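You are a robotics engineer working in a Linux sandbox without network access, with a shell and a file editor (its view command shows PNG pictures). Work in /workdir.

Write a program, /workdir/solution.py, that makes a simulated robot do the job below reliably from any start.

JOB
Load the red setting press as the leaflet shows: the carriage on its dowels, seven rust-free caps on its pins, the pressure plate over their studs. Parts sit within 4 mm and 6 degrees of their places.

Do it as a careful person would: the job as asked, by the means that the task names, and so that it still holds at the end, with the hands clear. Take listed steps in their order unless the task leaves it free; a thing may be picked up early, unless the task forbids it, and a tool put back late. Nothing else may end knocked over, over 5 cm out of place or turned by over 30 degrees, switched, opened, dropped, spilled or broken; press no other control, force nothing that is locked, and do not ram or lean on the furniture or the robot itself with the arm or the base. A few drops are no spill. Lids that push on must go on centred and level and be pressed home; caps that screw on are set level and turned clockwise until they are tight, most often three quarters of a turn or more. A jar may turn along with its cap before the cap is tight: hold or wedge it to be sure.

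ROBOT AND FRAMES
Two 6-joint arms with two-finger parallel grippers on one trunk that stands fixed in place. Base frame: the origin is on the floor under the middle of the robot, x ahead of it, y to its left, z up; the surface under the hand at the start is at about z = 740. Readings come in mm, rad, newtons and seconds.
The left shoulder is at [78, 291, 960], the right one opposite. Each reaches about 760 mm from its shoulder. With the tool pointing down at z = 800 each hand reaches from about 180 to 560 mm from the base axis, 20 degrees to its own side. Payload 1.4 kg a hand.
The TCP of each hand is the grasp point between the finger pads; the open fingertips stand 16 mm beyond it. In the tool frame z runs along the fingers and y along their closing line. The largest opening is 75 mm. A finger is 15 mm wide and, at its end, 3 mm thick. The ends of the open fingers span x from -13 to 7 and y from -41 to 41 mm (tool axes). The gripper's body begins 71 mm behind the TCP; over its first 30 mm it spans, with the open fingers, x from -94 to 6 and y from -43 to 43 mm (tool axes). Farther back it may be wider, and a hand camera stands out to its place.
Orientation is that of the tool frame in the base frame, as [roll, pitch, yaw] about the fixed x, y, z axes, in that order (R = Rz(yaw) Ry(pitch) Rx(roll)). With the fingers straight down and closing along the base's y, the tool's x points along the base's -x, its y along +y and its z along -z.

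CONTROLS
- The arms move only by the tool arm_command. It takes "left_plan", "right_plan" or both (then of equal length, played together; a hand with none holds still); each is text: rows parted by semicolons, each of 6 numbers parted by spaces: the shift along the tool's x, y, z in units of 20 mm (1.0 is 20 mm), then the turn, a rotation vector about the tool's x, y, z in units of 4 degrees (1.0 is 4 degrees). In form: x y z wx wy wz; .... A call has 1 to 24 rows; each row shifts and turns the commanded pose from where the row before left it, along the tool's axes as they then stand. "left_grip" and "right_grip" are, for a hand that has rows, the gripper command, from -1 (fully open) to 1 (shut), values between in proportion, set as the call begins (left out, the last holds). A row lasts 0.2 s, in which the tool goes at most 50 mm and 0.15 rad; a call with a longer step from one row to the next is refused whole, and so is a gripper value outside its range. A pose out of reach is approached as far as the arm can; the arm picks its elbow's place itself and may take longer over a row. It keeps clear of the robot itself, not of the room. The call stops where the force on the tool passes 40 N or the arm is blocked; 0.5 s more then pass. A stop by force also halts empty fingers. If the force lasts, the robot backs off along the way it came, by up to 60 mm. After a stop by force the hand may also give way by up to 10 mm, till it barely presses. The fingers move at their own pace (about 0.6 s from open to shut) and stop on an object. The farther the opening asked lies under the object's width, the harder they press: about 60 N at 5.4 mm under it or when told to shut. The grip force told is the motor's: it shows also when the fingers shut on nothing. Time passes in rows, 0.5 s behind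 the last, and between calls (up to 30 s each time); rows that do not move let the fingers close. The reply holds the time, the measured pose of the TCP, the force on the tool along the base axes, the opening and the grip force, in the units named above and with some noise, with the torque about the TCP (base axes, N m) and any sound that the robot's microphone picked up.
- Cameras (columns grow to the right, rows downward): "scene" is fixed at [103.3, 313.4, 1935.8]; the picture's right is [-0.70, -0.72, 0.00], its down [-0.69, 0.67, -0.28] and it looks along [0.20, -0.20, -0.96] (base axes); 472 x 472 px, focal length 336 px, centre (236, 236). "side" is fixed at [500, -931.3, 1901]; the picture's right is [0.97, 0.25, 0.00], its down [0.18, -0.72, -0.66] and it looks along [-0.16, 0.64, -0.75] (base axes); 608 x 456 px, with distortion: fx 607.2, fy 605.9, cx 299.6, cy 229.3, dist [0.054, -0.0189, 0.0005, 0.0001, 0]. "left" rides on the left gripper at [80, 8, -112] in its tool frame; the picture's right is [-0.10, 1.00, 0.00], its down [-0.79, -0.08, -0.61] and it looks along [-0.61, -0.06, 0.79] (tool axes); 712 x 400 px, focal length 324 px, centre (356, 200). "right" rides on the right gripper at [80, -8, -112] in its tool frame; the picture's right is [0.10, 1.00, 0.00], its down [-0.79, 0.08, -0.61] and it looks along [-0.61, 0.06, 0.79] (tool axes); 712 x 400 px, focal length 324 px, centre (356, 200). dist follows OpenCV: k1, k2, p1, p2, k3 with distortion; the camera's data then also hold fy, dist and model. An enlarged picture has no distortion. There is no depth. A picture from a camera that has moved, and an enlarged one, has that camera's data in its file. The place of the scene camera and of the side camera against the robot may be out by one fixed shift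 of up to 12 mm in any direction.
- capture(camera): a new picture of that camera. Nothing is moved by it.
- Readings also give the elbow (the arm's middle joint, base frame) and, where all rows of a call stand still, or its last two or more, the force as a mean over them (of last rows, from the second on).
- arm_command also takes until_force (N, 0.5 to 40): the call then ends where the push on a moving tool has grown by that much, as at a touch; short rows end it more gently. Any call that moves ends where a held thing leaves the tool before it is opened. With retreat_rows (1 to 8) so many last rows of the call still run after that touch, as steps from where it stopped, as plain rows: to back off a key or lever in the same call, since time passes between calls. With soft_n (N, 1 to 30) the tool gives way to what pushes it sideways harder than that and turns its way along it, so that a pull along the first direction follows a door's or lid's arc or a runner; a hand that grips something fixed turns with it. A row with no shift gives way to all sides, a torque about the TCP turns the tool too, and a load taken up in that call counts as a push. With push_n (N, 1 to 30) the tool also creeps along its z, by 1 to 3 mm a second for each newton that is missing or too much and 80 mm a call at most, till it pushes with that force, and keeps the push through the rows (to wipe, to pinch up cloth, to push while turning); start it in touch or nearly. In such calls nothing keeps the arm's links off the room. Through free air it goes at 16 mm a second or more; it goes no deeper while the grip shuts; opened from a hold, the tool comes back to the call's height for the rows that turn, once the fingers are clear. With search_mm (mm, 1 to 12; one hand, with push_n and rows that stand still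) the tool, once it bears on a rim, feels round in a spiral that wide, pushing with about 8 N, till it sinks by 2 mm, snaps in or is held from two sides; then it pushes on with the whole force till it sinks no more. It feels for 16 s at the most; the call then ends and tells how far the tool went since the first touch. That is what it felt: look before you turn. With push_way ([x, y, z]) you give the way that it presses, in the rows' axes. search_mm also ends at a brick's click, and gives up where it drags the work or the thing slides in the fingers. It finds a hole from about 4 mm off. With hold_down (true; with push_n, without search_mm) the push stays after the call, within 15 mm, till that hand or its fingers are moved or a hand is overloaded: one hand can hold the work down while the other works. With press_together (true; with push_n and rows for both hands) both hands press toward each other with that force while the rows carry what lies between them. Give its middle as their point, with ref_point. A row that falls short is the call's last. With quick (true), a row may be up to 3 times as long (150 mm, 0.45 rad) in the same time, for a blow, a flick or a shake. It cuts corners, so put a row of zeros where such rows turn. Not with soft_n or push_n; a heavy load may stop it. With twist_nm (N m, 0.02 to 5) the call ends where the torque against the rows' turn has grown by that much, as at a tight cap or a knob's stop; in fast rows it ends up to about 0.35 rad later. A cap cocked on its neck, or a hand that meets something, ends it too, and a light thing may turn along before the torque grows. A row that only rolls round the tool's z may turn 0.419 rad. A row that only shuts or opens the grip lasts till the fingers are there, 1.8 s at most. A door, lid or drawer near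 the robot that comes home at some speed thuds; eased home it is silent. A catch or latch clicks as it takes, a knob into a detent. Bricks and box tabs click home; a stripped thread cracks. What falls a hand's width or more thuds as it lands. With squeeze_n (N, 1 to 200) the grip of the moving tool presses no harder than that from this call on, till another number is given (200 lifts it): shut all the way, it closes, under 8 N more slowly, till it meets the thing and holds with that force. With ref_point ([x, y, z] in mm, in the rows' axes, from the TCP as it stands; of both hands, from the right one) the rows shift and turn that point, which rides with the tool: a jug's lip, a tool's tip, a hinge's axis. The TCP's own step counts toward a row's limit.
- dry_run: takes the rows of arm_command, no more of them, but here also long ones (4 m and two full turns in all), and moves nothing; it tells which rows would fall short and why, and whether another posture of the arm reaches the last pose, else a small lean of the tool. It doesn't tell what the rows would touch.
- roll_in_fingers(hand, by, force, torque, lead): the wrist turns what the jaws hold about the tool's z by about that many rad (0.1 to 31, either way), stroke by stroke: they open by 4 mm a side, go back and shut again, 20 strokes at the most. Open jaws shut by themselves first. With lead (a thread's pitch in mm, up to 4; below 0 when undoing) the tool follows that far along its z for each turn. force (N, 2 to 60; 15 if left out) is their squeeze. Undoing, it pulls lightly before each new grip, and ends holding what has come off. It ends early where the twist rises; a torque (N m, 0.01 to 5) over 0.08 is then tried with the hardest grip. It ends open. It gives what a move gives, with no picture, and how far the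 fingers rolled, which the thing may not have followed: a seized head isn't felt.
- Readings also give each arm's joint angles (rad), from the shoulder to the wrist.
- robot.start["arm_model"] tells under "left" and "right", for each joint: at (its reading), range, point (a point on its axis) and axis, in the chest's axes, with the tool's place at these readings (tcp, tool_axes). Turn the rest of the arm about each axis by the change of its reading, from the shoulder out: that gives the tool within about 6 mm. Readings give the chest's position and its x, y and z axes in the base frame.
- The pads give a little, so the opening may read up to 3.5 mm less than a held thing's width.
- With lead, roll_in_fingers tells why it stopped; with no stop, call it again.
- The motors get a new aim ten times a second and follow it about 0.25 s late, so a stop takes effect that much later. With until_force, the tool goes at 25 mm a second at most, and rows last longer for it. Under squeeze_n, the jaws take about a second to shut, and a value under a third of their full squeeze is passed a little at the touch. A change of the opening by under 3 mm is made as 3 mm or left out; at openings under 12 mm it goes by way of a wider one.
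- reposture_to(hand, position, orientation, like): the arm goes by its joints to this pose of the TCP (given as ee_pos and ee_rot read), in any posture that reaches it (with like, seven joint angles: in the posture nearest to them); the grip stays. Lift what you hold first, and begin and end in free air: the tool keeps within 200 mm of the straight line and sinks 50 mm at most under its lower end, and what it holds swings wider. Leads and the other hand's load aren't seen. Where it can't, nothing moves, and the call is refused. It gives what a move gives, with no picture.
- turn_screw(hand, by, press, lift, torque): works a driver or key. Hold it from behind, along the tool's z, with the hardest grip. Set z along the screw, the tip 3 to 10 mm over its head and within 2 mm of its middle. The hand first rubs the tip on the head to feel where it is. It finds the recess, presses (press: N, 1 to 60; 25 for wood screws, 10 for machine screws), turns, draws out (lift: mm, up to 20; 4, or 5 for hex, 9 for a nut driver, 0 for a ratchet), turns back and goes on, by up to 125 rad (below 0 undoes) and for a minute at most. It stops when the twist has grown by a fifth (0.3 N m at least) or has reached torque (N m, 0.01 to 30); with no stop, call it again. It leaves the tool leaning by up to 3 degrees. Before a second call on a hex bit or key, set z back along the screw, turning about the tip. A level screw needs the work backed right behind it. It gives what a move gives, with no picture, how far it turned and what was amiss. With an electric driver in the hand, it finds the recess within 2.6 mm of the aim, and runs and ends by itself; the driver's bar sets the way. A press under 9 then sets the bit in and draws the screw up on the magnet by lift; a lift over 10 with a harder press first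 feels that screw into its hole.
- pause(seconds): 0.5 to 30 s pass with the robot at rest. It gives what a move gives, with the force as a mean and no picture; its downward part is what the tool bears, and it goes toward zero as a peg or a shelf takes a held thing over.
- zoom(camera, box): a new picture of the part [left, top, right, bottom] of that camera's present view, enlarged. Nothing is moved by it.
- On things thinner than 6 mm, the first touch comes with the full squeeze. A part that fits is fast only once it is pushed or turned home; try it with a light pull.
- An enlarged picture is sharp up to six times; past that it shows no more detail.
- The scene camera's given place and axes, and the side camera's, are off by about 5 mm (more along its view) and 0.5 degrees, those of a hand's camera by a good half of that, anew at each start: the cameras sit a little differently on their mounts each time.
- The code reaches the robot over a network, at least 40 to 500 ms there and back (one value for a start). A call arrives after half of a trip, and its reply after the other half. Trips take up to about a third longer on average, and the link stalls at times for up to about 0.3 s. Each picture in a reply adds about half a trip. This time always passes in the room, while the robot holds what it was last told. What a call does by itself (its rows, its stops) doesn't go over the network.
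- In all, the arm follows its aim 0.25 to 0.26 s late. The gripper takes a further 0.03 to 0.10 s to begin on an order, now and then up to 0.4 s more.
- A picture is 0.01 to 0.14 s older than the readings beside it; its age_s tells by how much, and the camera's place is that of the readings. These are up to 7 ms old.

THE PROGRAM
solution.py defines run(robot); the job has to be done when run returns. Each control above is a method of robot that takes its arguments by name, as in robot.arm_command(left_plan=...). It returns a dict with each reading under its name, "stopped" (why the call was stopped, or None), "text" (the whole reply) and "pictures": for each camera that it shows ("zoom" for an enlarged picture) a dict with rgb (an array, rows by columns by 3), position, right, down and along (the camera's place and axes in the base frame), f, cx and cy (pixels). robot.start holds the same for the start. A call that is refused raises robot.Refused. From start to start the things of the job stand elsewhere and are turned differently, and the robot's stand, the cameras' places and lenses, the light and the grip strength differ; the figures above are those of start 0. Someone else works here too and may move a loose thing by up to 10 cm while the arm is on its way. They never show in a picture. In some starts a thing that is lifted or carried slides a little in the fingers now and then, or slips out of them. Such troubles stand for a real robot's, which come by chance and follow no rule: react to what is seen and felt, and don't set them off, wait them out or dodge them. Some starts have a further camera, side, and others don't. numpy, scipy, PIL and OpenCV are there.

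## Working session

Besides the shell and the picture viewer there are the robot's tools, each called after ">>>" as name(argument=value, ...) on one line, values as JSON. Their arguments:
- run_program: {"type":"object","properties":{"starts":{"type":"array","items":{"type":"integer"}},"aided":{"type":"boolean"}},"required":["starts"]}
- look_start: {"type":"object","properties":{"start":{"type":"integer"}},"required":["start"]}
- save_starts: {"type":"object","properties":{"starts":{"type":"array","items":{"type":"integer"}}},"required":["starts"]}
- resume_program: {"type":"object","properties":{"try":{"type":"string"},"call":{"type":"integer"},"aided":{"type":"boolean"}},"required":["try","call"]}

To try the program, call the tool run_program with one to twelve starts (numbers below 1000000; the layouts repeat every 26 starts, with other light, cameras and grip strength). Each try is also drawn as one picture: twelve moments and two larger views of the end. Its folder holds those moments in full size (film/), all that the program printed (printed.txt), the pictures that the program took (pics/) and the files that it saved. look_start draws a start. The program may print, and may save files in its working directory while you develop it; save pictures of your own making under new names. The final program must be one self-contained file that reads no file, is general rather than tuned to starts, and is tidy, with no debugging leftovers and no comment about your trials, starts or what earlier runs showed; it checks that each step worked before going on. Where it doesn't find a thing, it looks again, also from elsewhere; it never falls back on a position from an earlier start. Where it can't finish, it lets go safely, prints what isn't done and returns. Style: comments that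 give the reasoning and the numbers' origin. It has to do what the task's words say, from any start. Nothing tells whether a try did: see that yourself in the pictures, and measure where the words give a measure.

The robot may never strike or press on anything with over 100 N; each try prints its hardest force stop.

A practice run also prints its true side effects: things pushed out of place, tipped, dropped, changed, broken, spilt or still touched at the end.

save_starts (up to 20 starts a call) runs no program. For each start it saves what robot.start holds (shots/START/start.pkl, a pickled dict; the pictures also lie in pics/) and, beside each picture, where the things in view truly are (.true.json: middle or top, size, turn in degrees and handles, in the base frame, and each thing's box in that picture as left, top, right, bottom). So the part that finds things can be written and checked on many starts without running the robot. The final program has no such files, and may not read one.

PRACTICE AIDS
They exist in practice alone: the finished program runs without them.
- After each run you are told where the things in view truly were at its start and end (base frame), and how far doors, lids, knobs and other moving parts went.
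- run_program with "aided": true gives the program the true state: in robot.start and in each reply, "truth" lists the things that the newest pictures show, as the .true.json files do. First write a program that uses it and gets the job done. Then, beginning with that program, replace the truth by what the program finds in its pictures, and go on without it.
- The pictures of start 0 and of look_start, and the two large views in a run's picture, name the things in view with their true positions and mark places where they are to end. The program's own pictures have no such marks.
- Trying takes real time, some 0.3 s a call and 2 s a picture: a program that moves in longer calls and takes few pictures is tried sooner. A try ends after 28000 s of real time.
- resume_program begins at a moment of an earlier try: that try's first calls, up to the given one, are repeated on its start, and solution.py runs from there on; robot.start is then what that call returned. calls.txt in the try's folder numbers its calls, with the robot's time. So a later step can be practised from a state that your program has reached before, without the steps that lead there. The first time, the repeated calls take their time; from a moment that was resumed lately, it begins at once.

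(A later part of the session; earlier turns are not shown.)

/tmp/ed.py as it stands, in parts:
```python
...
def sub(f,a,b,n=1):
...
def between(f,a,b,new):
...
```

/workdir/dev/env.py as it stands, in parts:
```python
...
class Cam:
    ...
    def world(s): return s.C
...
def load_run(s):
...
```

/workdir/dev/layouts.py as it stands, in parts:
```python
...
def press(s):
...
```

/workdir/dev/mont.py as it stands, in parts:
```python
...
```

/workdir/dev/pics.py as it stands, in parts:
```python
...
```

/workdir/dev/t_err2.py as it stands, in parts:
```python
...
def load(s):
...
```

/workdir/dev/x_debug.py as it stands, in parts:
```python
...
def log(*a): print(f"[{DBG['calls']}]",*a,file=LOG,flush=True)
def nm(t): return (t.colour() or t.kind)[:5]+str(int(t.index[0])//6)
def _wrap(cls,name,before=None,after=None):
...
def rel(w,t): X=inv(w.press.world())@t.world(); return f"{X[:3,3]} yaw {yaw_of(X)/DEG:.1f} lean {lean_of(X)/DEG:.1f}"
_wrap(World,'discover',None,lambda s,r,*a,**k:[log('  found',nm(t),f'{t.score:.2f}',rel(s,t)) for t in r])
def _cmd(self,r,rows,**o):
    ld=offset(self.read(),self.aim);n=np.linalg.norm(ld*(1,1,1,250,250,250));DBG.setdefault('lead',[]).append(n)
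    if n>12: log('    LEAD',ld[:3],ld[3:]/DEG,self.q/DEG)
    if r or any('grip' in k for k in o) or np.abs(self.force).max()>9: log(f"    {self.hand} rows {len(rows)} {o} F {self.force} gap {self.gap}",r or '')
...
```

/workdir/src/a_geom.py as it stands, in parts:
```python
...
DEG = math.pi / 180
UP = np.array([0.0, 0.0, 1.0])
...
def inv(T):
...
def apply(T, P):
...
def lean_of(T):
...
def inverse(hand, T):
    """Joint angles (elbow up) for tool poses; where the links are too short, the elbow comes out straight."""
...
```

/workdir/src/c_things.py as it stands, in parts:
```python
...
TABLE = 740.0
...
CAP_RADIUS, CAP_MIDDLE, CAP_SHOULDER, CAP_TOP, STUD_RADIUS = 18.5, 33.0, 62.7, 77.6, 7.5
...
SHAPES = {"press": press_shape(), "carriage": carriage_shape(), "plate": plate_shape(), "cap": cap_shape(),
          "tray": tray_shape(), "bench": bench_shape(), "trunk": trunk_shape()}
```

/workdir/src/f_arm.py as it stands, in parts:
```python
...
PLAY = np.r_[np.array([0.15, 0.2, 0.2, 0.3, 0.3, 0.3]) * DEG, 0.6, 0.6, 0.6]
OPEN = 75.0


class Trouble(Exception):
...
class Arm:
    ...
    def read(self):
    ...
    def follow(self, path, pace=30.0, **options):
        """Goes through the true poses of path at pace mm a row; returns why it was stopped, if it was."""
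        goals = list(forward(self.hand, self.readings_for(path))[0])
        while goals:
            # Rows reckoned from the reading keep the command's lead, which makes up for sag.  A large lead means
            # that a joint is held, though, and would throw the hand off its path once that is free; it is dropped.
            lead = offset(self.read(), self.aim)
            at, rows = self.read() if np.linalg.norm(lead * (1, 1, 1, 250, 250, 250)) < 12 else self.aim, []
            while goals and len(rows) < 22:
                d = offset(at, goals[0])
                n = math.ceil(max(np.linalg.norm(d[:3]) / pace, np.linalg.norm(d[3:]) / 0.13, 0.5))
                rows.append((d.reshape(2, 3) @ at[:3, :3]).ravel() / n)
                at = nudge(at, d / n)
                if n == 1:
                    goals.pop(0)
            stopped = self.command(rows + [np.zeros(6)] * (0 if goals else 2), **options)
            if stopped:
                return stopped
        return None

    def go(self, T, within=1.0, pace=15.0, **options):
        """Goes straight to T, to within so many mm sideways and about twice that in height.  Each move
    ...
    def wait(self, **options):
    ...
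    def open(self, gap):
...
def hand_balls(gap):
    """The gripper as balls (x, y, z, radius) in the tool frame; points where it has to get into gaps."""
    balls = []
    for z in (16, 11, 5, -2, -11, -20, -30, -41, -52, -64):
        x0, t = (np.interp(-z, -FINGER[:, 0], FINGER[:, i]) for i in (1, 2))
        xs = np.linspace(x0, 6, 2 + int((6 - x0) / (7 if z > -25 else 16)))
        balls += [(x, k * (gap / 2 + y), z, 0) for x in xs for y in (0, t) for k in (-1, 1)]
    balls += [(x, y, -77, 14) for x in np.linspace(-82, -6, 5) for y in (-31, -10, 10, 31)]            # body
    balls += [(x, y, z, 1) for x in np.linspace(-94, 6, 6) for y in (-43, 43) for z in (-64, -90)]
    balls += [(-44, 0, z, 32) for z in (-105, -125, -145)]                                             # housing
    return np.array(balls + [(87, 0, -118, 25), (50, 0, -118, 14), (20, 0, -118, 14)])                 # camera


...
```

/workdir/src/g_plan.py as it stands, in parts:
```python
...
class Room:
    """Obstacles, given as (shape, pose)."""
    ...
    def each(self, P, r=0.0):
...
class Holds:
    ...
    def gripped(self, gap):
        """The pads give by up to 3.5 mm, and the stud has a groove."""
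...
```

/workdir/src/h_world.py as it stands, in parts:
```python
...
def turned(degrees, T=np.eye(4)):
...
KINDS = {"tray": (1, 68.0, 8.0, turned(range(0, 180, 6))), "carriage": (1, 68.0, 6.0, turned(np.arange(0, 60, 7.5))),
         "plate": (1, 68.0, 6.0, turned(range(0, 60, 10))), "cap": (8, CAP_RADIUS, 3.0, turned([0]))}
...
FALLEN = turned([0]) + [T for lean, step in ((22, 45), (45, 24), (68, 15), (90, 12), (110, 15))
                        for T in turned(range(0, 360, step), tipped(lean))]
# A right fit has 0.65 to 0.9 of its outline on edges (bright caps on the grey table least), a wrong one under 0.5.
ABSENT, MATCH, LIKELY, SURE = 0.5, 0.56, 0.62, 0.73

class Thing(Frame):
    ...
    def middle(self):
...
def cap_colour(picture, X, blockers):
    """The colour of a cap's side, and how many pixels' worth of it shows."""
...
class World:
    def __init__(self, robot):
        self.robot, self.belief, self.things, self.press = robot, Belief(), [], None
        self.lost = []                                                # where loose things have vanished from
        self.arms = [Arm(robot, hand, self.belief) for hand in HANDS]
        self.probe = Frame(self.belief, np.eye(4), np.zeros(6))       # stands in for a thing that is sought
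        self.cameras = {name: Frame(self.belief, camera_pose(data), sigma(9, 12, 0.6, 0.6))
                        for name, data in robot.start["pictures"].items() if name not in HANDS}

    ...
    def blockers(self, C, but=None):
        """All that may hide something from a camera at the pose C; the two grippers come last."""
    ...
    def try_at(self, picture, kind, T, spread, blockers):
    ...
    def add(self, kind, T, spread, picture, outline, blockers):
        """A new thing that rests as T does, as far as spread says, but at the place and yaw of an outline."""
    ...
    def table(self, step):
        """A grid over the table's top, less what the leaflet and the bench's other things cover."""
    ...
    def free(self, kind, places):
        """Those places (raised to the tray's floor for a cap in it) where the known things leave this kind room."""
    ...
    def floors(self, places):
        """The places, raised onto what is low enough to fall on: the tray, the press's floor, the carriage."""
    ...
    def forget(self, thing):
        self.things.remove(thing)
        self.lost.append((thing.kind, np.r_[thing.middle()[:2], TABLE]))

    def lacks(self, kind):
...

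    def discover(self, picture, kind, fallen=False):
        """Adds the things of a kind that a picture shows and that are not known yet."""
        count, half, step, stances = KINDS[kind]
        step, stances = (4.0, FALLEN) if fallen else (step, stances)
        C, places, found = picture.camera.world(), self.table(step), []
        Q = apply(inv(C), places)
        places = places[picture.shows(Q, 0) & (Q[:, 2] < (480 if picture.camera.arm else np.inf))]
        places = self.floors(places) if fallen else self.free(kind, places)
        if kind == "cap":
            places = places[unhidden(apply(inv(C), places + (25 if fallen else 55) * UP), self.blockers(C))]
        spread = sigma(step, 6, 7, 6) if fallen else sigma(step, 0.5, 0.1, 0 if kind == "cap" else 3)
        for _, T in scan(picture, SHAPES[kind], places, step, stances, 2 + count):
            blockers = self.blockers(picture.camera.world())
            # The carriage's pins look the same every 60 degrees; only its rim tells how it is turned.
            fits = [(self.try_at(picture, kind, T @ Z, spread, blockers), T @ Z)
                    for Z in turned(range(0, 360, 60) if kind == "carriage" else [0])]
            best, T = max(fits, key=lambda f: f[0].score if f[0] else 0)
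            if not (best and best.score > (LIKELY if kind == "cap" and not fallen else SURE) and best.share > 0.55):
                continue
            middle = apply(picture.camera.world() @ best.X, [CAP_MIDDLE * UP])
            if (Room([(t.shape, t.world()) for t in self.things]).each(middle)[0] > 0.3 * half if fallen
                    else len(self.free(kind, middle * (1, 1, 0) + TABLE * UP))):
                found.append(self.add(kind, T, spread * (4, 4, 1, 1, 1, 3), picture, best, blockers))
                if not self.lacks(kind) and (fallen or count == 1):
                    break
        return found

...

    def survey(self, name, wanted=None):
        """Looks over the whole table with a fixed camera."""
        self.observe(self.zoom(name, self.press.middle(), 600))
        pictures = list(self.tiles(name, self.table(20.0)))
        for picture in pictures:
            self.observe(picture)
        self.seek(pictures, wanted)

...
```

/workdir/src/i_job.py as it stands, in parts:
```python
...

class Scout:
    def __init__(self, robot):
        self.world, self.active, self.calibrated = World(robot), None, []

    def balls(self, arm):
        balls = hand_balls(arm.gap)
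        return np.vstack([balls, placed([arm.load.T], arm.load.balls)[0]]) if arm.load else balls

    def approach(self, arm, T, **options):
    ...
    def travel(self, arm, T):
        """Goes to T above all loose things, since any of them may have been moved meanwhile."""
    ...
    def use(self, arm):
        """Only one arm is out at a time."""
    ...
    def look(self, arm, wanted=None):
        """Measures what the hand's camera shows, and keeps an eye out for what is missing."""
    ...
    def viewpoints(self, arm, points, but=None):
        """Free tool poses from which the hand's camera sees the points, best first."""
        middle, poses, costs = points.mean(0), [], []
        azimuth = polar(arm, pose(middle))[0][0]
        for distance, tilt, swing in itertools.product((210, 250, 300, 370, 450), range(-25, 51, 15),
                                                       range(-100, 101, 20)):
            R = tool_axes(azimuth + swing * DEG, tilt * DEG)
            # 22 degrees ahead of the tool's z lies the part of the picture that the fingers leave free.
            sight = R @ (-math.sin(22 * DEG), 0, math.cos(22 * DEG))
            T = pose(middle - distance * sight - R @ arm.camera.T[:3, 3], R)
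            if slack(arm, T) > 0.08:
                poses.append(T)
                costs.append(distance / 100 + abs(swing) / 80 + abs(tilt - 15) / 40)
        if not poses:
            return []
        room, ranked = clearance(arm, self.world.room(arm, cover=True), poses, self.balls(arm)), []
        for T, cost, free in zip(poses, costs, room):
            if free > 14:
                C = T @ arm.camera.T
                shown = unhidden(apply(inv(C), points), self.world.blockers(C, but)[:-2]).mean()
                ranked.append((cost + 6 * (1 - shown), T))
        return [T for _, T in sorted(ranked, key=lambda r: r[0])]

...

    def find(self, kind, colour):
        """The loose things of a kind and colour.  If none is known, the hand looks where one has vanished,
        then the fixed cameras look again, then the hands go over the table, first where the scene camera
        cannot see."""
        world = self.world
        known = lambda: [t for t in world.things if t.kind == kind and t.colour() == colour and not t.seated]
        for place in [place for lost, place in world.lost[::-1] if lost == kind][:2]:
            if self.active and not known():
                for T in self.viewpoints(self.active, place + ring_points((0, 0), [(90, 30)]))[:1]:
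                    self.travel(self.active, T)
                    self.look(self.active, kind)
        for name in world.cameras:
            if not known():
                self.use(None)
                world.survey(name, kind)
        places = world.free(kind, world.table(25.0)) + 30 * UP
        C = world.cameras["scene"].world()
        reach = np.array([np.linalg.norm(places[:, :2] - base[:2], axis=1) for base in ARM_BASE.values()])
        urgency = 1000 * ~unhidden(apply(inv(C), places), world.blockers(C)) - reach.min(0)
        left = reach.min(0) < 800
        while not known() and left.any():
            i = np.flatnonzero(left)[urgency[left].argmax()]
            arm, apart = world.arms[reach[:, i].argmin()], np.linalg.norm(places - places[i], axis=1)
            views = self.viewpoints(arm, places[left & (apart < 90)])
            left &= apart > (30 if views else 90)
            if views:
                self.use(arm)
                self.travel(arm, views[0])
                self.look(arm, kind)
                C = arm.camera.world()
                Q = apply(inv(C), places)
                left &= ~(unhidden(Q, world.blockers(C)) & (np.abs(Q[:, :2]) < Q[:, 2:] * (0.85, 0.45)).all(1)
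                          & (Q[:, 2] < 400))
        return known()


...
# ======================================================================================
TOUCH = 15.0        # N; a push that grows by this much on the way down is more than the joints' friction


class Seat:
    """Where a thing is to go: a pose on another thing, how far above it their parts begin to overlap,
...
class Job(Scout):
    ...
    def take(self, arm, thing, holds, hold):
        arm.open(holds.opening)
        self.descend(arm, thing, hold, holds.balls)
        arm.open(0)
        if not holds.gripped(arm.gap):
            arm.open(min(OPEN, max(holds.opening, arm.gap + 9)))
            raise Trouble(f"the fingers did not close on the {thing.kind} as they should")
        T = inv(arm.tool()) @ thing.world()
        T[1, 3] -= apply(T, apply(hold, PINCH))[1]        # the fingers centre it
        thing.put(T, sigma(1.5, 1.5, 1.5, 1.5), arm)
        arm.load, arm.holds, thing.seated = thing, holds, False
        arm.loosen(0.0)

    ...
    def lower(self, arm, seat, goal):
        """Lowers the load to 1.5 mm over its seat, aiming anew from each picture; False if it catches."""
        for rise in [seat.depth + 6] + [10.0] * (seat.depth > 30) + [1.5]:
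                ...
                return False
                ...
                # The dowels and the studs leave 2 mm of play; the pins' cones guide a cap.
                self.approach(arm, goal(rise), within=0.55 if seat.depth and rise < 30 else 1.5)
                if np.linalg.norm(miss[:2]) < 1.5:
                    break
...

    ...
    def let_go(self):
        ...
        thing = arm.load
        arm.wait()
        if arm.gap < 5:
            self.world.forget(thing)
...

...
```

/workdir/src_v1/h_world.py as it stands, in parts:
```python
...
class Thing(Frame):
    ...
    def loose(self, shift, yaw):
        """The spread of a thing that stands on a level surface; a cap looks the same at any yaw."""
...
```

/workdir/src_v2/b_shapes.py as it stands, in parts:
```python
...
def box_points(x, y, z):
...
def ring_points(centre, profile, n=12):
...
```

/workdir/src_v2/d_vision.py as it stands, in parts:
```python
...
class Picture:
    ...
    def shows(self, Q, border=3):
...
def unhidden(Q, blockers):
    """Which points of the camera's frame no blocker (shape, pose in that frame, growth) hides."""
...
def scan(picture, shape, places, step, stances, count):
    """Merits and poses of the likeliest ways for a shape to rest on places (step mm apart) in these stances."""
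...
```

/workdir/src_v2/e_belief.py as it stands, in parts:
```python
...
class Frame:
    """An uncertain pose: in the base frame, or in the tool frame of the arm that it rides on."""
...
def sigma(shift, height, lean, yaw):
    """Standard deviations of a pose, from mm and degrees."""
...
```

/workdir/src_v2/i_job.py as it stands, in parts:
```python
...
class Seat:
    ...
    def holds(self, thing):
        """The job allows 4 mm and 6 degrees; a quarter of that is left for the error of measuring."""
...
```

```bash
cd /workdir && for d in runs/016* runs/017* runs/019* runs/022*; do [ -f $d/log.txt ] && python3 - "$d" <<'E'
import sys,re,numpy as np
F=[np.array(m.group(1).split(),float) for l in open(sys.argv[1]+'/log.txt') for m in [re.search(r'rows.* F \[([^\]]*)\]',l)] if m]
n=np.array([np.linalg.norm(f) for f in F]);print(sys.argv[1][5:],len(n),np.sort(n)[::-1][:8].round(0))
E
done
```

```text
016_start130 0 []
016_start132 27 [4. 2. 2. 2. 2. 2. 2. 1.]
016_start134 39 [4. 3. 3. 3. 2. 2. 2. 2.]
016_start135 27 [8. 3. 3. 2. 2. 2. 2. 2.]
016_start138 28 [3. 3. 3. 3. 2. 2. 2. 2.]
016_start139 27 [3. 2. 2. 2. 2. 2. 2. 2.]
016_start140 11 [2. 1. 1. 1. 1. 1. 1. 1.]
016_start141 0 []
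016_start142 0 []
016_start143 0 []
016_start145 0 []
016_start146 0 []
017_start159 6 [2. 2. 1. 1. 1. 1.]
017_start161 27 [4. 3. 3. 2. 2. 1. 1. 1.]
017_start166 38 [29. 13. 11. 11. 11. 11. 10.  3.]
017_start172 27 [3. 3. 2. 2. 2. 2. 2. 2.]
017_start173 45 [12.  5.  3.  3.  2.  2.  2.  2.]
022_start182 20 [4. 2. 2. 2. 2. 2. 2. 2.]
022_start184 49 [30. 28. 26. 26. 24. 22. 22. 17.]
022_start186 22 [3. 2. 2. 2. 2. 2. 1. 1.]
022_start190 7 [2. 2. 1. 1. 1. 1. 0.]
022_start194 8 [2. 1. 1. 1. 1. 1. 0. 0.]
022_start202 7 [4. 2. 2. 1. 1. 0. 0.]
```

```bash
cd /workdir && for s in 182 186 190 194 202; do echo == $s; grep -v "LEAD\|_grip" runs/022_start$s/log.txt | awk '/FORCED/{f=1} f' | cut -c1-170 | grep -v "pic[0-9]* \(left\|right\).*| no: *\(pre\|car\|$\)" | head -28; done
```

```text
== 182
[99] FORCED DROP
[104] TROUBLE the cap has slipped out
[107]   found olive25 0.83 [ -37.2 -180.2   -0.1] yaw 1.3 lean 0.0
[107]   found blue26 0.92 [-118.6 -377.7   13.2] yaw -41.1 lean 86.1
[107] plan blue26 [-118.6 -377.7   13.2] yaw -41.1 lean 86.1 cost 4.1 right  tilt -11 head -44 direct
[110] inspected blue26 True [-118.  -377.6   15.3] yaw 8.9 lean 87.9 TRUE blue d [316.0, -371.0, 758.0] y-133.0 t90
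[110] plan blue26 [-118.  -377.6   15.3] yaw 8.9 lean 87.9 cost 4.3 right  tilt -13 head -44 direct
[110] take blue26
[124] set_down blue26
[170]   set [-0.3 -0.6  0.4] yaw -0.1 lean 0.2 tilt 77 head -2
[174] inspected blue26 True [-0.3 -0.4 47.5] yaw -0.7 lean 0.7 TRUE blue d [404.0, 29.0, 826.0] y-56.0 t0
[174] plan olive22 [-143.6 -438.    -0.2] yaw 1.7 lean 0.1 cost 1.1 right  tilt 25 head 60 direct
[174] plan olive23 [-135.   -98.2    0.1] yaw 1.6 lean 0.1 cost 0.2 left  tilt 25 head -60 direct
[174] plan olive25 [ -35.5 -180.3   -0.1] yaw 1.7 lean 0.0 cost 1.1 right  tilt 40 head 90 direct
[181] inspected olive23 True [-134.9  -98.1    0.2] yaw 1.6 lean 0.1 TRUE olive  [271.0, -67.0, 779.0] y29.0 t0
[181] plan olive23 [-134.9  -98.1    0.2] yaw 1.6 lean 0.1 cost 0.2 left  tilt 25 head -60 direct
[181] take olive23
[184]   pic72 left press12:0.89/0.3/3 carri14:0.86/0.4/1 brigh20:0.86/1.0/1 brigh21:0.84/1.0/0 olive22:0.86/0.4/0 olive23:0.87/1.0/1 rusty24:0.89/0.5/0 blue26:0.77/0.2/0 
[186]   pic73 left press12:0.86/0.2/2 carri14:0.86/0.4/1 brigh20:0.84/0.8/0 brigh21:0.88/1.0/1 olive23:0.80/0.9/0 rusty24:0.88/0.5/0 | no: cap:0.90/0.1/2 
[190] FORCED DROP
[195] TROUBLE the cap has slipped out
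[196] plan olive22 [-143.7 -437.9   -0.1] yaw 1.6 lean 0.1 cost 1.1 right  tilt 30 head -120 direct
[196] plan olive25 [ -35.4 -180.1   -0.1] yaw 1.6 lean 0.0 cost 1.2 right  tilt 40 head 80 direct
[201] inspected olive22 True [-143.7 -437.9   -0.1] yaw 1.6 lean 0.1 TRUE olive  [262.0, -403.0, 779.0] y-65.0 t0
[201] plan olive22 [-143.7 -437.9   -0.1] yaw 1.6 lean 0.1 cost 1.1 right  tilt 25 head 60 direct
[201] take olive22
[213]   SLID olive22 [ 1.6 -0.1 -0.8] [-0.  -0.8  0. ] gap 13.8
[213] set_down olive22
== 186
[71] FORCED DROP
[72]     go left [-2.6 -0.4 -2.1] [-0.4  0.9 -0.3] F [-0.5  0.3 -1.3]
[75] TROUBLE the cap has slipped out
[110]   found blue24 0.81 [-122.4 -202.3   59.5] yaw 105.3 lean 117.7
[110] plan blue24 [-122.4 -202.3   59.5] yaw 105.3 lean 117.7 cost 31.6 left SIDE tilt 2 head -77 relay [-157.8  337.3] lean 90
[114] inspected blue24 True [-120.9 -208.    63.8] yaw 110.0 lean 119.0 TRUE blue d [341.0, 47.0, 778.0] y-147.0 t134
[114] plan blue24 [-120.9 -208.    63.8] yaw 110.0 lean 119.0 cost 31.1 left SIDE tilt 1 head -82 relay [-172.8  292.3] lean 90
[114] take blue24
[124]   SLID blue24 [3.1 0.1 5.1] [ 0.6 14.6  0.5] gap 36.2
[124] set_down blue24
[127]   SLID blue24 [ 0.   0.3 -0.1] [ 1.9  0.2 -2. ] gap 36.2
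[139]   set [-1.1  2.  -1.4] yaw -9.7 lean 1.2 tilt 44 head -30
[139] plan blue24 [-173.1  294.7   19.5] yaw -126.8 lean 91.2 cost 6.1 left  tilt -21 head -30 direct
[142] inspected blue24 True [-173.1  295.    19.6] yaw -125.3 lean 91.0 TRUE blue d [317.0, 553.0, 758.0] y-120.0 t90
[142] plan blue24 [-173.1  295.    19.6] yaw -125.3 lean 91.0 cost 5.9 left  tilt -21 head -30 direct
[142] take blue24
[154] set_down blue24
[171]   set [ 0.3  0.7 -0.5] yaw 30.2 lean 0.2 tilt 70 head 40
[173] inspected blue24 True [ 1.2  0.3 47.2] yaw 30.1 lean 0.1 TRUE blue d [456.0, 281.0, 826.0] y-89.0 t0
[173] plan olive17 [-167.6 -152.3    0.1] yaw 0.7 lean 0.0 cost 0.3 left  tilt 25 head -120 direct
[173] plan olive18 [ 177.8 -338.2   -0.2] yaw 0.7 lean 0.0 cost 2.6 left  tilt 55 head -30 direct
[173] plan olive19 [ 206.4 -217.8   -0.2] yaw 0.7 lean 0.0 cost 2.5 left  tilt 50 head -0 direct
[176] inspected olive17 True [-167.6 -152.3    0.1] yaw 0.7 lean 0.0 TRUE olive  [289.0, 129.0, 779.0] y-91.0 t0
[176] plan olive17 [-167.6 -152.3    0.1] yaw 0.7 lean 0.0 cost 0.3 left  tilt 25 head -120 direct
[176] take olive17
[185] FORCED DROP
[190] TROUBLE the cap has slipped out
[191] plan olive18 [ 177.8 -338.2   -0.2] yaw 0.6 lean 0.0 cost 2.6 left  tilt 55 head -30 direct
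== 190
[89] FORCED DROP
[99]     go left [5.1 3.  9.4] [ 0.5 -2.2  0.2] F [ 0.  -0.5 -3.1]
[102] TROUBLE the cap has slipped out
[103] Traceback (most recent call last):
  File "solution.py", line 1875, in run
    try: _run(Spy(robot))
         ~~~~^^^^^^^^^^^^
  File "solution.py", line 1789, in run
    job.load_press(todo)
    ~~~~~~~~~~~~~~^^^^^^
  File "solution.py", line 1767, in load_press
    self.fill(pins[pin], "cap", colour)
    ~~~~~~~~~^^^^^^^^^^^^^^^^^^^^^^^^^^
  File "solution.py", line 1748, in fill
    things = [seat.thing] if seat.thing else self.find(kind, colour)
                                             ~~~~~~~~~^^^^^^^^^^^^^^
  File "solution.py", line 1449, in find
    self.travel(self.active, T)
    ~~~~~~~~~~~^^^^^^^^^^^^^^^^
  File "solution.py", line 1336, in travel
    stopped = arm.follow(way, pace=30.0)
  File "solution.py", line 736, in follow
    d = offset(at, goals[0])
  File "solution.py", line 77, in offset
    return np.r_[B[:3, 3] - A[:3, 3], turn_vector(B[:3, :3] @ A[:3, :3].T)]
                                      ~~~~~~~~~~~^^^^^^^^^^^^^^^^^^^^^^^^^
  File "solution.py", line 42, in turn_vector
    return Rotation.from_matrix(R).as_rotvec()
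== 194
[103] FORCED DROP
[107] TROUBLE the cap has slipped out
[129]   found brigh25 0.78 [  89.4 -283.4   43.3] yaw -86.0 lean 96.1
[150]   pic71 right press12:0.93/0.4/5 brigh17:0.79/1.0/0 brigh20:0.88/1.0/1 | no: cap:0.51/0.3/18 
[218]   pic88 right olive19:0.84/0.6/3 brigh22:0.83/1.0/0 olive23:0.92/1.0/2 | no: cap:0.40/0.3/2 
[221]   pic89 right press12:0.85/0.2/8 carri24:0.90/0.2/1 olive16:0.92/1.0/2 brigh17:0.87/0.9/2 rusty18:0.89/0.6/0 brigh20:0.83/1.0/0 | no: cap:0.39/0.4/6 
[287]   pic102 right press12:1.00/0.2/1 brigh17:0.87/1.0/0 brigh20:0.90/0.7/1 | no: cap:0.44/0.5/11 
[294] TROUBLE no such cap is to be seen
[297] lead pct [ 2.7  8.8 12.5 12.7]
== 202
[91] FORCED DROP
[92]     go left [-1.2  0.6 -1.6] [ 0.4  0.4 -0.1] F [-2.5  0.3 -2.1]
[95] TROUBLE the cap has slipped out
[99]   found blue24 0.78 [ 221.8 -292.1   25. ] yaw -96.8 lean 97.1
[99] plan blue24 [ 221.8 -292.1   25. ] yaw -96.8 lean 97.1 cost 35.5 right SIDE tilt 27 head -39 relay [ 149.7 -414.2] lean 90
[101] inspected blue24 True [ 227.5 -286.6   18.4] yaw -117.3 lean 90.9 TRUE blue d [648.0, -81.0, 758.0] y-122.0 t90
[101] plan blue24 [ 227.5 -286.6   18.4] yaw -117.3 lean 90.9 cost inf
[101] TROUBLE there is no hold for the cap
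[101] plan blue24 [ 227.5 -286.6   18.4] yaw -117.3 lean 90.9 cost inf
[103] inspected blue24 True [ 227.8 -286.5   18.1] yaw -118.8 lean 90.7 TRUE blue d [648.0, -81.0, 758.0] y-122.0 t90
[103] plan blue24 [ 227.8 -286.5   18.1] yaw -118.8 lean 90.7 cost inf
[103] TROUBLE there is no hold for the cap
[103] plan blue24 [ 227.8 -286.5   18.1] yaw -118.8 lean 90.7 cost inf
[106] inspected blue24 True [ 228.  -286.3   17.8] yaw -120.4 lean 90.4 TRUE blue d [648.0, -81.0, 758.0] y-122.0 t90
[106] plan blue24 [ 228.  -286.3   17.8] yaw -120.4 lean 90.4 cost inf
[106] TROUBLE there is no hold for the cap
[106] plan blue24 [ 228.  -286.3   17.8] yaw -120.4 lean 90.4 cost inf
[108] inspected blue24 True [ 228.1 -286.3   17.7] yaw -120.9 lean 90.3 TRUE blue d [648.0, -81.0, 758.0] y-122.0 t90
[108] plan blue24 [ 228.1 -286.3   17.7] yaw -120.9 lean 90.3 cost inf
[108] TROUBLE there is no hold for the cap
[108] plan blue24 [ 228.1 -286.3   17.7] yaw -120.9 lean 90.3 cost inf
[112] inspected blue24 True [ 228.1 -286.2   17.6] yaw -121.2 lean 90.2 TRUE blue d [648.0, -81.0, 758.0] y-122.0 t90
[112] plan blue24 [ 228.1 -286.2   17.6] yaw -121.2 lean 90.2 cost inf
[112] TROUBLE there is no hold for the cap
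[112] plan blue24 [ 228.1 -286.2   17.6] yaw -121.2 lean 90.2 cost inf
[114] inspected blue24 True [ 228.2 -286.2   17.5] yaw -121.5 lean 90.2 TRUE blue d [648.0, -81.0, 758.0] y-122.0 t90
[114] plan blue24 [ 228.2 -286.2   17.5] yaw -121.5 lean 90.2 cost inf
[114] TROUBLE there is no hold for the cap
```

```bash
cd /workdir && grep -n "" runs/022_start194/log.txt | awk '/FORCED/{f=1} f' | cut -c1-170 | head -14; cat > /tmp/t2.py <<'E'
exec(open('/workdir/dev/env.py').read())
P,B=load_run(194)
print([(n,P[n][1]) for n in P if 30<n<75])
E
python3 /tmp/t2.py; ls runs/022_start194
```

```text
61:[103] FORCED DROP
62:[105]     right rows 5 {'right_grip': -0.06666666666666665} F [ 1.  -0.2  0.2] gap 40.0 
63:[106]     right rows 5 {'right_grip': 1.0} F [ 0.8 -0.8  0. ] gap 0.0 
64:[107] TROUBLE the cap has slipped out
65:[110]   pic37 right brigh17:0.82/1.0/1 brigh22:0.75/0.3/1 | no: pre:0.99/0.1/1 
66:[129]   found brigh25 0.78 [  89.4 -283.4   43.3] yaw -86.0 lean 96.1
67:[150]   pic71 right press12:0.93/0.4/5 brigh17:0.79/1.0/0 brigh20:0.88/1.0/1 | no: cap:0.51/0.3/18 
68:[158]   pic72 left press12:0.92/0.3/1 carri24:0.83/0.4/6 plate15:0.93/0.6/0 | no:  
69:[165]   pic73 right press12:0.90/0.2/3 brigh17:0.74/1.0/1 | no: car:0.90/0.0/2 
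70:[172]   pic74 left press12:0.93/0.3/2 | no: car:0.85/0.1/1 
71:[174]   pic75 left press12:0.93/0.3/4 carri24:0.83/0.1/1 | no:  
72:[177]   pic76 left press12:0.78/0.3/4 | no:  
73:[180]   pic77 left press12:0.64/0.2/2 | no: car:0.83/0.0/3 
74:[182]   pic78 left press12:0.98/0.2/2 | no:  
[(31, 'left'), (32, 'right'), (33, 'right'), (34, 'right'), (35, 'right'), (36, 'right'), (37, 'right'), (38, 'fixed'), (39, 'fixed'), (40, 'fixed'), (41, 'fixed'), (42, 'fixed'), (43, 'fixed'), (44, 'fixed'), (45, 'fixed'), (46, 'fixed'), (47, 'fixed'), (48, 'fixed'), (49, 'fixed'), (50, 'fixed'), (51, 'fixed'), (52, 'fixed'), (53, 'fixed'), (54, 'fixed'), (55, 'fixed'), (56, 'fixed'), (57, 'fixed'), (58, 'fixed'), (59, 'fixed'), (60, 'fixed'), (61, 'fixed'), (62, 'fixed'), (63, 'fixed'), (64, 'fixed'), (65, 'fixed'), (66, 'fixed'), (67, 'fixed'), (68, 'fixed'), (69, 'fixed'), (70, 'fixed'), (71, 'right'), (72, 'left'), (73, 'right'), (74, 'left')]
ba.pkl
calls.txt
film
film.png
log.txt
pics
pics.pkl
printed.txt
solution.py
state107.pkl
state294.pkl
state32.pkl
```

```bash
cd /workdir && python3 dev/pics.py 194 37 71 73 89 ; cp /tmp/a.png /tmp/b.png; python3 dev/pics.py 194 40 42 43 44 
```

```text
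(no output)
```

View /tmp/b.png

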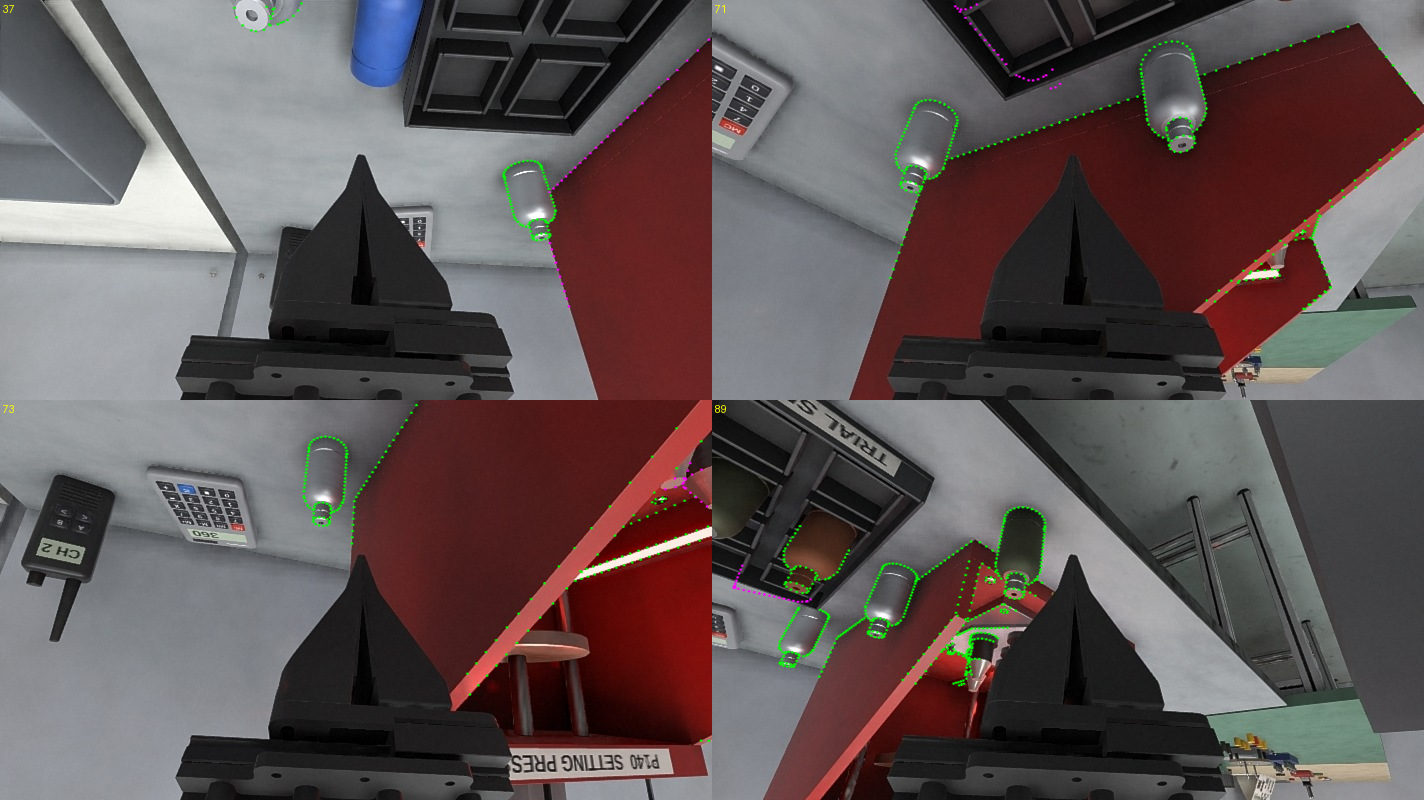

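```bash
cd /workdir && cat > dev/t_fallen.py <<'E'
exec(open('/workdir/dev/env.py').read())
def world_at(P,B,n,drop):
    class R: start=pickle.load(open('/workdir/shots/0/start.pkl','rb'))
    w=World(R);b=B[n]
    for a,(h,T,g) in zip(w.arms,b[5]): a.q=inverse(h,T);a.gap=g
    for k,T in b[6]:
        if k=='cap' and lean_of(T)>.3: continue
        t=Thing(w.belief,k,T);t.score=.9;w.things.append(t)
        if k=='press': w.press=t
    hand=P[n][1]!='fixed'
    cam=Frame(w.belief,b[3],sigma(1,1,.1,.1))
    pic=Picture(dict(rgb=cv2.imdecode(P[n][2],1)[...,::-1],f=b[1],cx=b[2][0],cy=b[2][1]),cam)
    return w,pic,hand
if __name__=='__main__':
  for run,ns in ((194,range(37,71)),(184,list(range(67,85))),(186,range(30,70)),(202,range(30,45))):
    P,B=load_run(run)
    for n in ns:
        if n not in P: continue
        w,pic,hand=world_at(P,B,n,0);C=pic.camera.world();places=w.table(4.)
        Q=apply(inv(C),places);places=places[pic.shows(Q,0)&(Q[:,2]<(480 if hand else np.inf))]
        places=w.floors(places);bl=w.blockers(C);places=places[unhidden(apply(inv(C),places+25*UP),bl)]
        out=[];t0=time.time()
        for nme,pl in (('T',places[places[:,2]<TABLE+1]),('R',places[places[:,2]>TABLE+1])):
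            for i,(m,T) in enumerate(scan(pic,SHAPES['cap'],pl,4.,FALLEN,10)):
                o=w.try_at(pic,'cap',T,sigma(4,6,7,6),bl)
                if o and o.score>.7 and o.share>.55:
                    X=inv(w.press.world())@C@o.X;mid=apply(X,CAP_MIDDLE*UP)
                    if Room([(t.shape,t.world()) for t in w.things]).each(apply(C@o.X,[CAP_MIDDLE*UP]))[0]>5.5:
                        out.append(f"{nme}{i} {o.score:.2f}/{o.surprise:.0f} {mid.round().astype(int).tolist()} l{lean_of(X)/DEG:.0f} {cap_colour(pic,o.X,bl)[0]}")
        if out: print(run,n,P[n][1][0],f'{time.time()-t0:.0f}s',' | '.join(out),flush=True)
E
timeout 570 python3 dev/t_fallen.py 2>&1 | cut -c1-330
```

```text
194 48 f 3s R0 0.73/1 [98, -240, 46] l90 bright | R1 0.79/6 [90, -251, 41] l96 bright
194 50 f 6s T0 0.76/2 [51, -372, 18] l88 blue
194 52 f 6s T0 0.75/0 [51, -373, 16] l90 blue
194 53 f 5s T0 0.80/1 [51, -373, 16] l89 blue
194 54 f 11s R3 0.70/2 [32, -263, 57] l109 bright | R8 0.76/1 [97, -262, 55] l106 bright
194 56 f 6s T0 0.80/1 [50, -371, 13] l88 blue | R8 0.73/2 [100, -322, 53] l112 bright
194 57 f 6s T0 0.77/1 [51, -371, 18] l88 blue | T1 0.75/2 [53, -374, 29] l114 blue | R8 0.74/2 [94, -263, 61] l106 bright
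194 60 f 8s T0 0.80/1 [50, -371, 14] l88 blue | T1 0.73/2 [53, -374, 30] l113 blue
194 61 f 7s T0 0.80/1 [51, -371, 15] l88 blue | T6 0.71/12 [56, -374, 33] l70 blue
194 62 f 8s T0 0.81/1 [51, -371, 15] l88 blue | T5 0.72/10 [56, -374, 32] l71 blue | R3 0.70/1 [97, -262, 55] l106 bright
194 67 f 6s T0 0.82/0 [51, -372, 16] l88 blue | T1 0.76/2 [53, -374, 29] l113 blue | T4 0.73/10 [57, -375, 34] l71 blue
184 68 f 10s R1 0.73/2 [-62, -291, 62] l101 bright
184 77 f 5s T0 0.95/1 [-177, -10, 18] l89 olive
184 80 f 6s T0 0.94/1 [-177, -10, 18] l89 olive | T1 0.73/12 [-186, -11, 26] l68 olive | R0 0.70/2 [-62, -291, 60] l102 bright
184 83 f 5s R5 0.70/8 [5, -304, 45] l123 bright
184 84 l 9s T0 0.86/3 [-177, -11, 18] l88 olive
186 32 l 12s R0 0.70/13 [55, -241, 47] l89 bright
186 33 f 9s R1 0.70/0 [-124, -234, 61] l68 blue
186 45 f 6s R9 0.71/7 [-58, -294, 40] l96 bright
186 46 f 4s R6 0.76/8 [59, -244, 68] l100 bright
186 47 f 5s R9 0.74/4 [-123, -228, 61] l98 blue
186 52 f 6s R3 0.80/3 [-116, -232, 47] l119 blue
186 53 f 7s R4 0.79/4 [-116, -231, 46] l119 blue
186 56 f 8s R3 0.81/2 [-115, -233, 48] l117 blue
186 57 f 9s R4 0.78/2 [-116, -232, 47] l117 blue
186 64 l 11s R4 0.93/12 [-115, -232, 41] l133 None
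```

```bash
cd /workdir && cat > /tmp/e.py <<'E'
exec(open('/workdir/dev/ed.py').read())
f='f_arm.py'
sub(f,"(1, 1, 1, 250, 250, 250)) < 12","(1, 1, 1, 250, 250, 250)) < 20")
sub(f,"""            if stopped:
                return stopped
        return "it does not get there" if miss""","""            if stopped or np.linalg.norm(self.force) > PRESSING:
                return stopped or "it presses on something"
        return "it does not get there" if miss""")
sub(f,"OPEN = 75.0\n","OPEN = 75.0\nTOUCH, PRESSING = 15.0, 22.0        # N; the joints' friction explains neither such a rise, nor such a force at rest\n")
sub(f,"""        self.wait(**{self.hand + "_grip\"""","""        return self.wait(**{self.hand + "_grip\"""")
sub(f,"""    return np.array(balls + [(87, 0, -118, 25), (50, 0, -118, 14), (20, 0, -118, 14)])                 # camera
""","""    balls += [(86 + 0.79 * a - 0.61 * b, y, -120 + 0.61 * a + 0.79 * b, 8)                             # camera
              for a, y, b in box_points((-17, 17), (-17, 17), (-7, 7))]
    return np.array(balls + [(87, 0, -118, 25), (50, 0, -118, 14), (20, 0, -118, 14)])                 # its bracket
""")
f='h_world.py'
sub(f,"""# A right fit has 0.65 to 0.9 of its outline on edges (bright caps on the grey table least), a wrong one under 0.5.
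ABSENT, MATCH, LIKELY, SURE = 0.5, 0.56, 0.62, 0.73""","""# A right fit has 0.65 to 0.9 of its outline on edges (bright caps on the grey table least), a wrong one under 0.5;
# the tray's ribs, though, can pass for nearly 0.8 of a cap that is free to lie in any way.
ABSENT, MATCH, LIKELY, SURE, CERTAIN = 0.5, 0.56, 0.62, 0.73, 0.8""")
between(f,"    def discover(self","    def survey(self",'''    def loose(self, kind, colour):
        return [t for t in self.things if t.kind == kind and t.colour() == colour and not t.seated]

    def in_view(self, picture, step):
        """The places on the table that a picture shows; those of a hand's camera only up to 480 mm away."""
        places = self.table(step)
        Q = apply(inv(picture.camera.world()), places)
        return places[picture.shows(Q, 0) & (Q[:, 2] < (480 if picture.camera.arm else np.inf))]

    def unhidden(self, picture, places, height):
        C = picture.camera.world()
        return places[unhidden(apply(inv(C), places + height * UP), self.blockers(C))]

    def discover(self, picture, kind):
        """Adds the standing things of a kind that a picture shows and that are not known yet."""
        count, _, step, stances = KINDS[kind]
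        places = self.free(kind, self.in_view(picture, step))
        if kind == "cap":
            places = self.unhidden(picture, places, 55)
        spread = sigma(step, 0.5, 0.1, 0 if kind == "cap" else 3)
        for _, T in scan(picture, SHAPES[kind], places, step, stances, 2 + count):
            blockers = self.blockers(picture.camera.world())
            # The carriage's pins look the same every 60 degrees; only its rim tells how it is turned.
            fits = [(self.try_at(picture, kind, T @ Z, spread, blockers), T @ Z)
                    for Z in turned(range(0, 360, 60) if kind == "carriage" else [0])]
            best, T = max(fits, key=lambda f: f[0].score if f[0] else 0)
            if best and best.score > (LIKELY if kind == "cap" else SURE) and best.share > 0.55:
                place = np.r_[(picture.camera.world() @ best.X)[:2, 3], TABLE]
                if len(self.free(kind, place[None])):
                    self.add(kind, T, spread * (4, 4, 1, 1, 1, 3), picture, best, blockers)
                    if count == 1:
                        return

    def discover_fallen(self, picture, raised):
        """Adds the best match for a cap that lies or leans: on the table, or (raised) on another thing."""
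        places = self.floors(self.in_view(picture, 4.0))
        places = self.unhidden(picture, places[(places[:, 2] > TABLE + 1) == raised], 25)
        spread, blockers, fits = sigma(4, 6, 7, 6), self.blockers(picture.camera.world()), []
        others = Room([(t.shape, t.world()) for t in self.things])
        for _, T in scan(picture, SHAPES["cap"], places, 4.0, FALLEN, 10 if raised else 3):
            outline = self.try_at(picture, "cap", T, spread, blockers)
            if outline and outline.score > (CERTAIN if raised else SURE) and outline.share > 0.55:
                if others.each(apply(picture.camera.world() @ outline.X, [CAP_MIDDLE * UP]))[0] > 6:
                    fits.append((outline, T))
        if fits:
            best, T = max(fits, key=lambda f: f[0].score)
            self.add("cap", T, spread * (4, 4, 1, 1, 1, 3), picture, best, blockers)

    def seek(self, pictures, wanted=None):
        """Seeks the kinds that are not all known.  A wanted cap (kind, colour) is also sought on its side."""
        cap_wanted = lambda: wanted and wanted[0] == "cap" and (self.lacks("cap") or not self.loose(*wanted))
        for kind, picture in itertools.product(KINDS, pictures):
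            if (self.lacks(kind) or kind == "cap" and cap_wanted()) and not (kind == "tray" and picture.camera.arm):
                self.discover(picture, kind)
        for raised, picture in itertools.product((False, True), pictures):
            if cap_wanted():
                self.discover_fallen(picture, raised)

''')
sub(f,"self.lost.append((thing.kind, np.r_[thing.middle()[:2], TABLE]))","self.lost.append((thing.kind, thing.colour(), np.r_[thing.middle()[:2], TABLE]))")
sub(f,"# where loose things have vanished from","# what has vanished, and from where")
f='i_job.py'
sub(f,'''TOUCH = 15.0        # N; a push that grows by this much on the way down is more than the joints' friction


''','')
sub(f,"""                shown = unhidden(apply(inv(C), points), self.world.blockers(C, but)[:-2]).mean()
                ranked.append((cost + 6 * (1 - shown), T))""","""                ranked.append((cost + 6 * (1 - in_sight(C, points, self.world.blockers(C, but)[:-2]).mean()), T))""")
sub(f,"""class Scout:""","""def in_sight(C, points, blockers):
    \"\"\"Which points a hand's camera at the pose C shows; its picture spans 1.1 by 0.62 times the depth each way.\"\"\"
    Q = apply(inv(C), points)
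    return (np.abs(Q[:, :2]) < Q[:, 2:] * (1.05, 0.58)).all(1) & unhidden(Q, blockers)


class Scout:""")
between(f,"    def find(self, kind, colour):","        places = world.free(kind",'''    def trace(self):
        """Looks round where things have vanished, since what is not known cannot be kept clear of."""
        world = self.world
        while world.lost and self.active:
            kind, colour, place = world.lost.pop()
            for T in self.viewpoints(self.active, place + ring_points((0, 0), [(110, 30)]))[:1] * world.lacks(kind):
                self.travel(self.active, T)
                self.look(self.active, (kind, colour))

    def find(self, kind, colour):
        """The loose things of a kind and colour.  If none is known, the fixed cameras look again,
        then the hands go over the table, first where the scene camera cannot see."""
        world = self.world
        self.trace()
        for name in world.cameras:
            if not world.loose(kind, colour):
                self.use(None)
                world.survey(name, (kind, colour))
''')
sub(f,"while not known() and left.any():","while not world.loose(kind, colour) and left.any():")
between(f,"                self.look(arm, kind)\n                C =","\n\n# ====",'''                self.look(arm, (kind, colour))
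                # A place is done when it has been seen from near, with room round it for a whole thing.
                C = arm.camera.world()
                Q = apply(inv(C), places)
                left &= ~(unhidden(Q, world.blockers(C)) & (np.abs(Q[:, :2]) < Q[:, 2:] * (0.85, 0.45)).all(1)
                          & (Q[:, 2] < 400))
        return world.loose(kind, colour)
''')
sub(f,"""        arm.open(0)
        if not holds.gripped(arm.gap):""","""        if arm.open(0) or not holds.gripped(arm.gap):""")
sub(f,"""        arm.wait()
        if arm.gap < 5:""","""        arm.open(0)
        if arm.gap < 5:""")
sub(f,"""                self.approach(arm, goal(rise), within=0.55 if seat.depth and rise < 30 else 1.5)
""","""                if arm.go(goal(rise), within=0.55 if seat.depth and rise < 30 else 1.5):
                    return False
""")
E
python3 /tmp/e.py && python3 - <<'E'
p='/workdir/dev/x_debug.py';s=open(p).read()
s=s.replace("""_wrap(World,'discover',None,lambda s,r,*a,**k:[log('  found',nm(t),f'{t.score:.2f}',rel(s,t)) for t in r])""","""_wrap(World,'add',None,lambda s,t,*a,**k:s.press and log('  found',nm(t),f'{t.score:.2f}',rel(s,t)))""").replace("if n>12: log","if n>16: log")
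open(p,'w').write(s)
E
grep -n "def find" -A32 src/i_job.py | head -50; dev/build.sh dev/x_debug.py dev/x_drop.py
```

```text
152:    def find(self, kind, colour):
153-        """The loose things of a kind and colour.  If none is known, the fixed cameras look again,
154-        then the hands go over the table, first where the scene camera cannot see."""
155-        world = self.world
156-        self.trace()
157-        for name in world.cameras:
158-            if not world.loose(kind, colour):
159-                self.use(None)
160-                world.survey(name, (kind, colour))
161-        places = world.free(kind, world.table(25.0)) + 30 * UP
162-        C = world.cameras["scene"].world()
163-        reach = np.array([np.linalg.norm(places[:, :2] - base[:2], axis=1) for base in ARM_BASE.values()])
164-        urgency = 1000 * ~unhidden(apply(inv(C), places), world.blockers(C)) - reach.min(0)
165-        left = reach.min(0) < 800
166-        while not world.loose(kind, colour) and left.any():
167-            i = np.flatnonzero(left)[urgency[left].argmax()]
168-            arm, apart = world.arms[reach[:, i].argmin()], np.linalg.norm(places - places[i], axis=1)
169-            views = self.viewpoints(arm, places[left & (apart < 90)])
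170-            left &= apart > (30 if views else 90)
171-            if views:
172-                self.use(arm)
173-                self.travel(arm, views[0])
174-                self.look(arm, (kind, colour))
175-                # A place is done when it has been seen from near, with room round it for a whole thing.
176-                C = arm.camera.world()
177-                Q = apply(inv(C), places)
178-                left &= ~(unhidden(Q, world.blockers(C)) & (np.abs(Q[:, :2]) < Q[:, 2:] * (0.85, 0.45)).all(1)
179-                          & (Q[:, 2] < 400))
180-        return world.loose(kind, colour)
181-
182-
183-# ======================================================================================
184-# The job.
1925 solution.py
```

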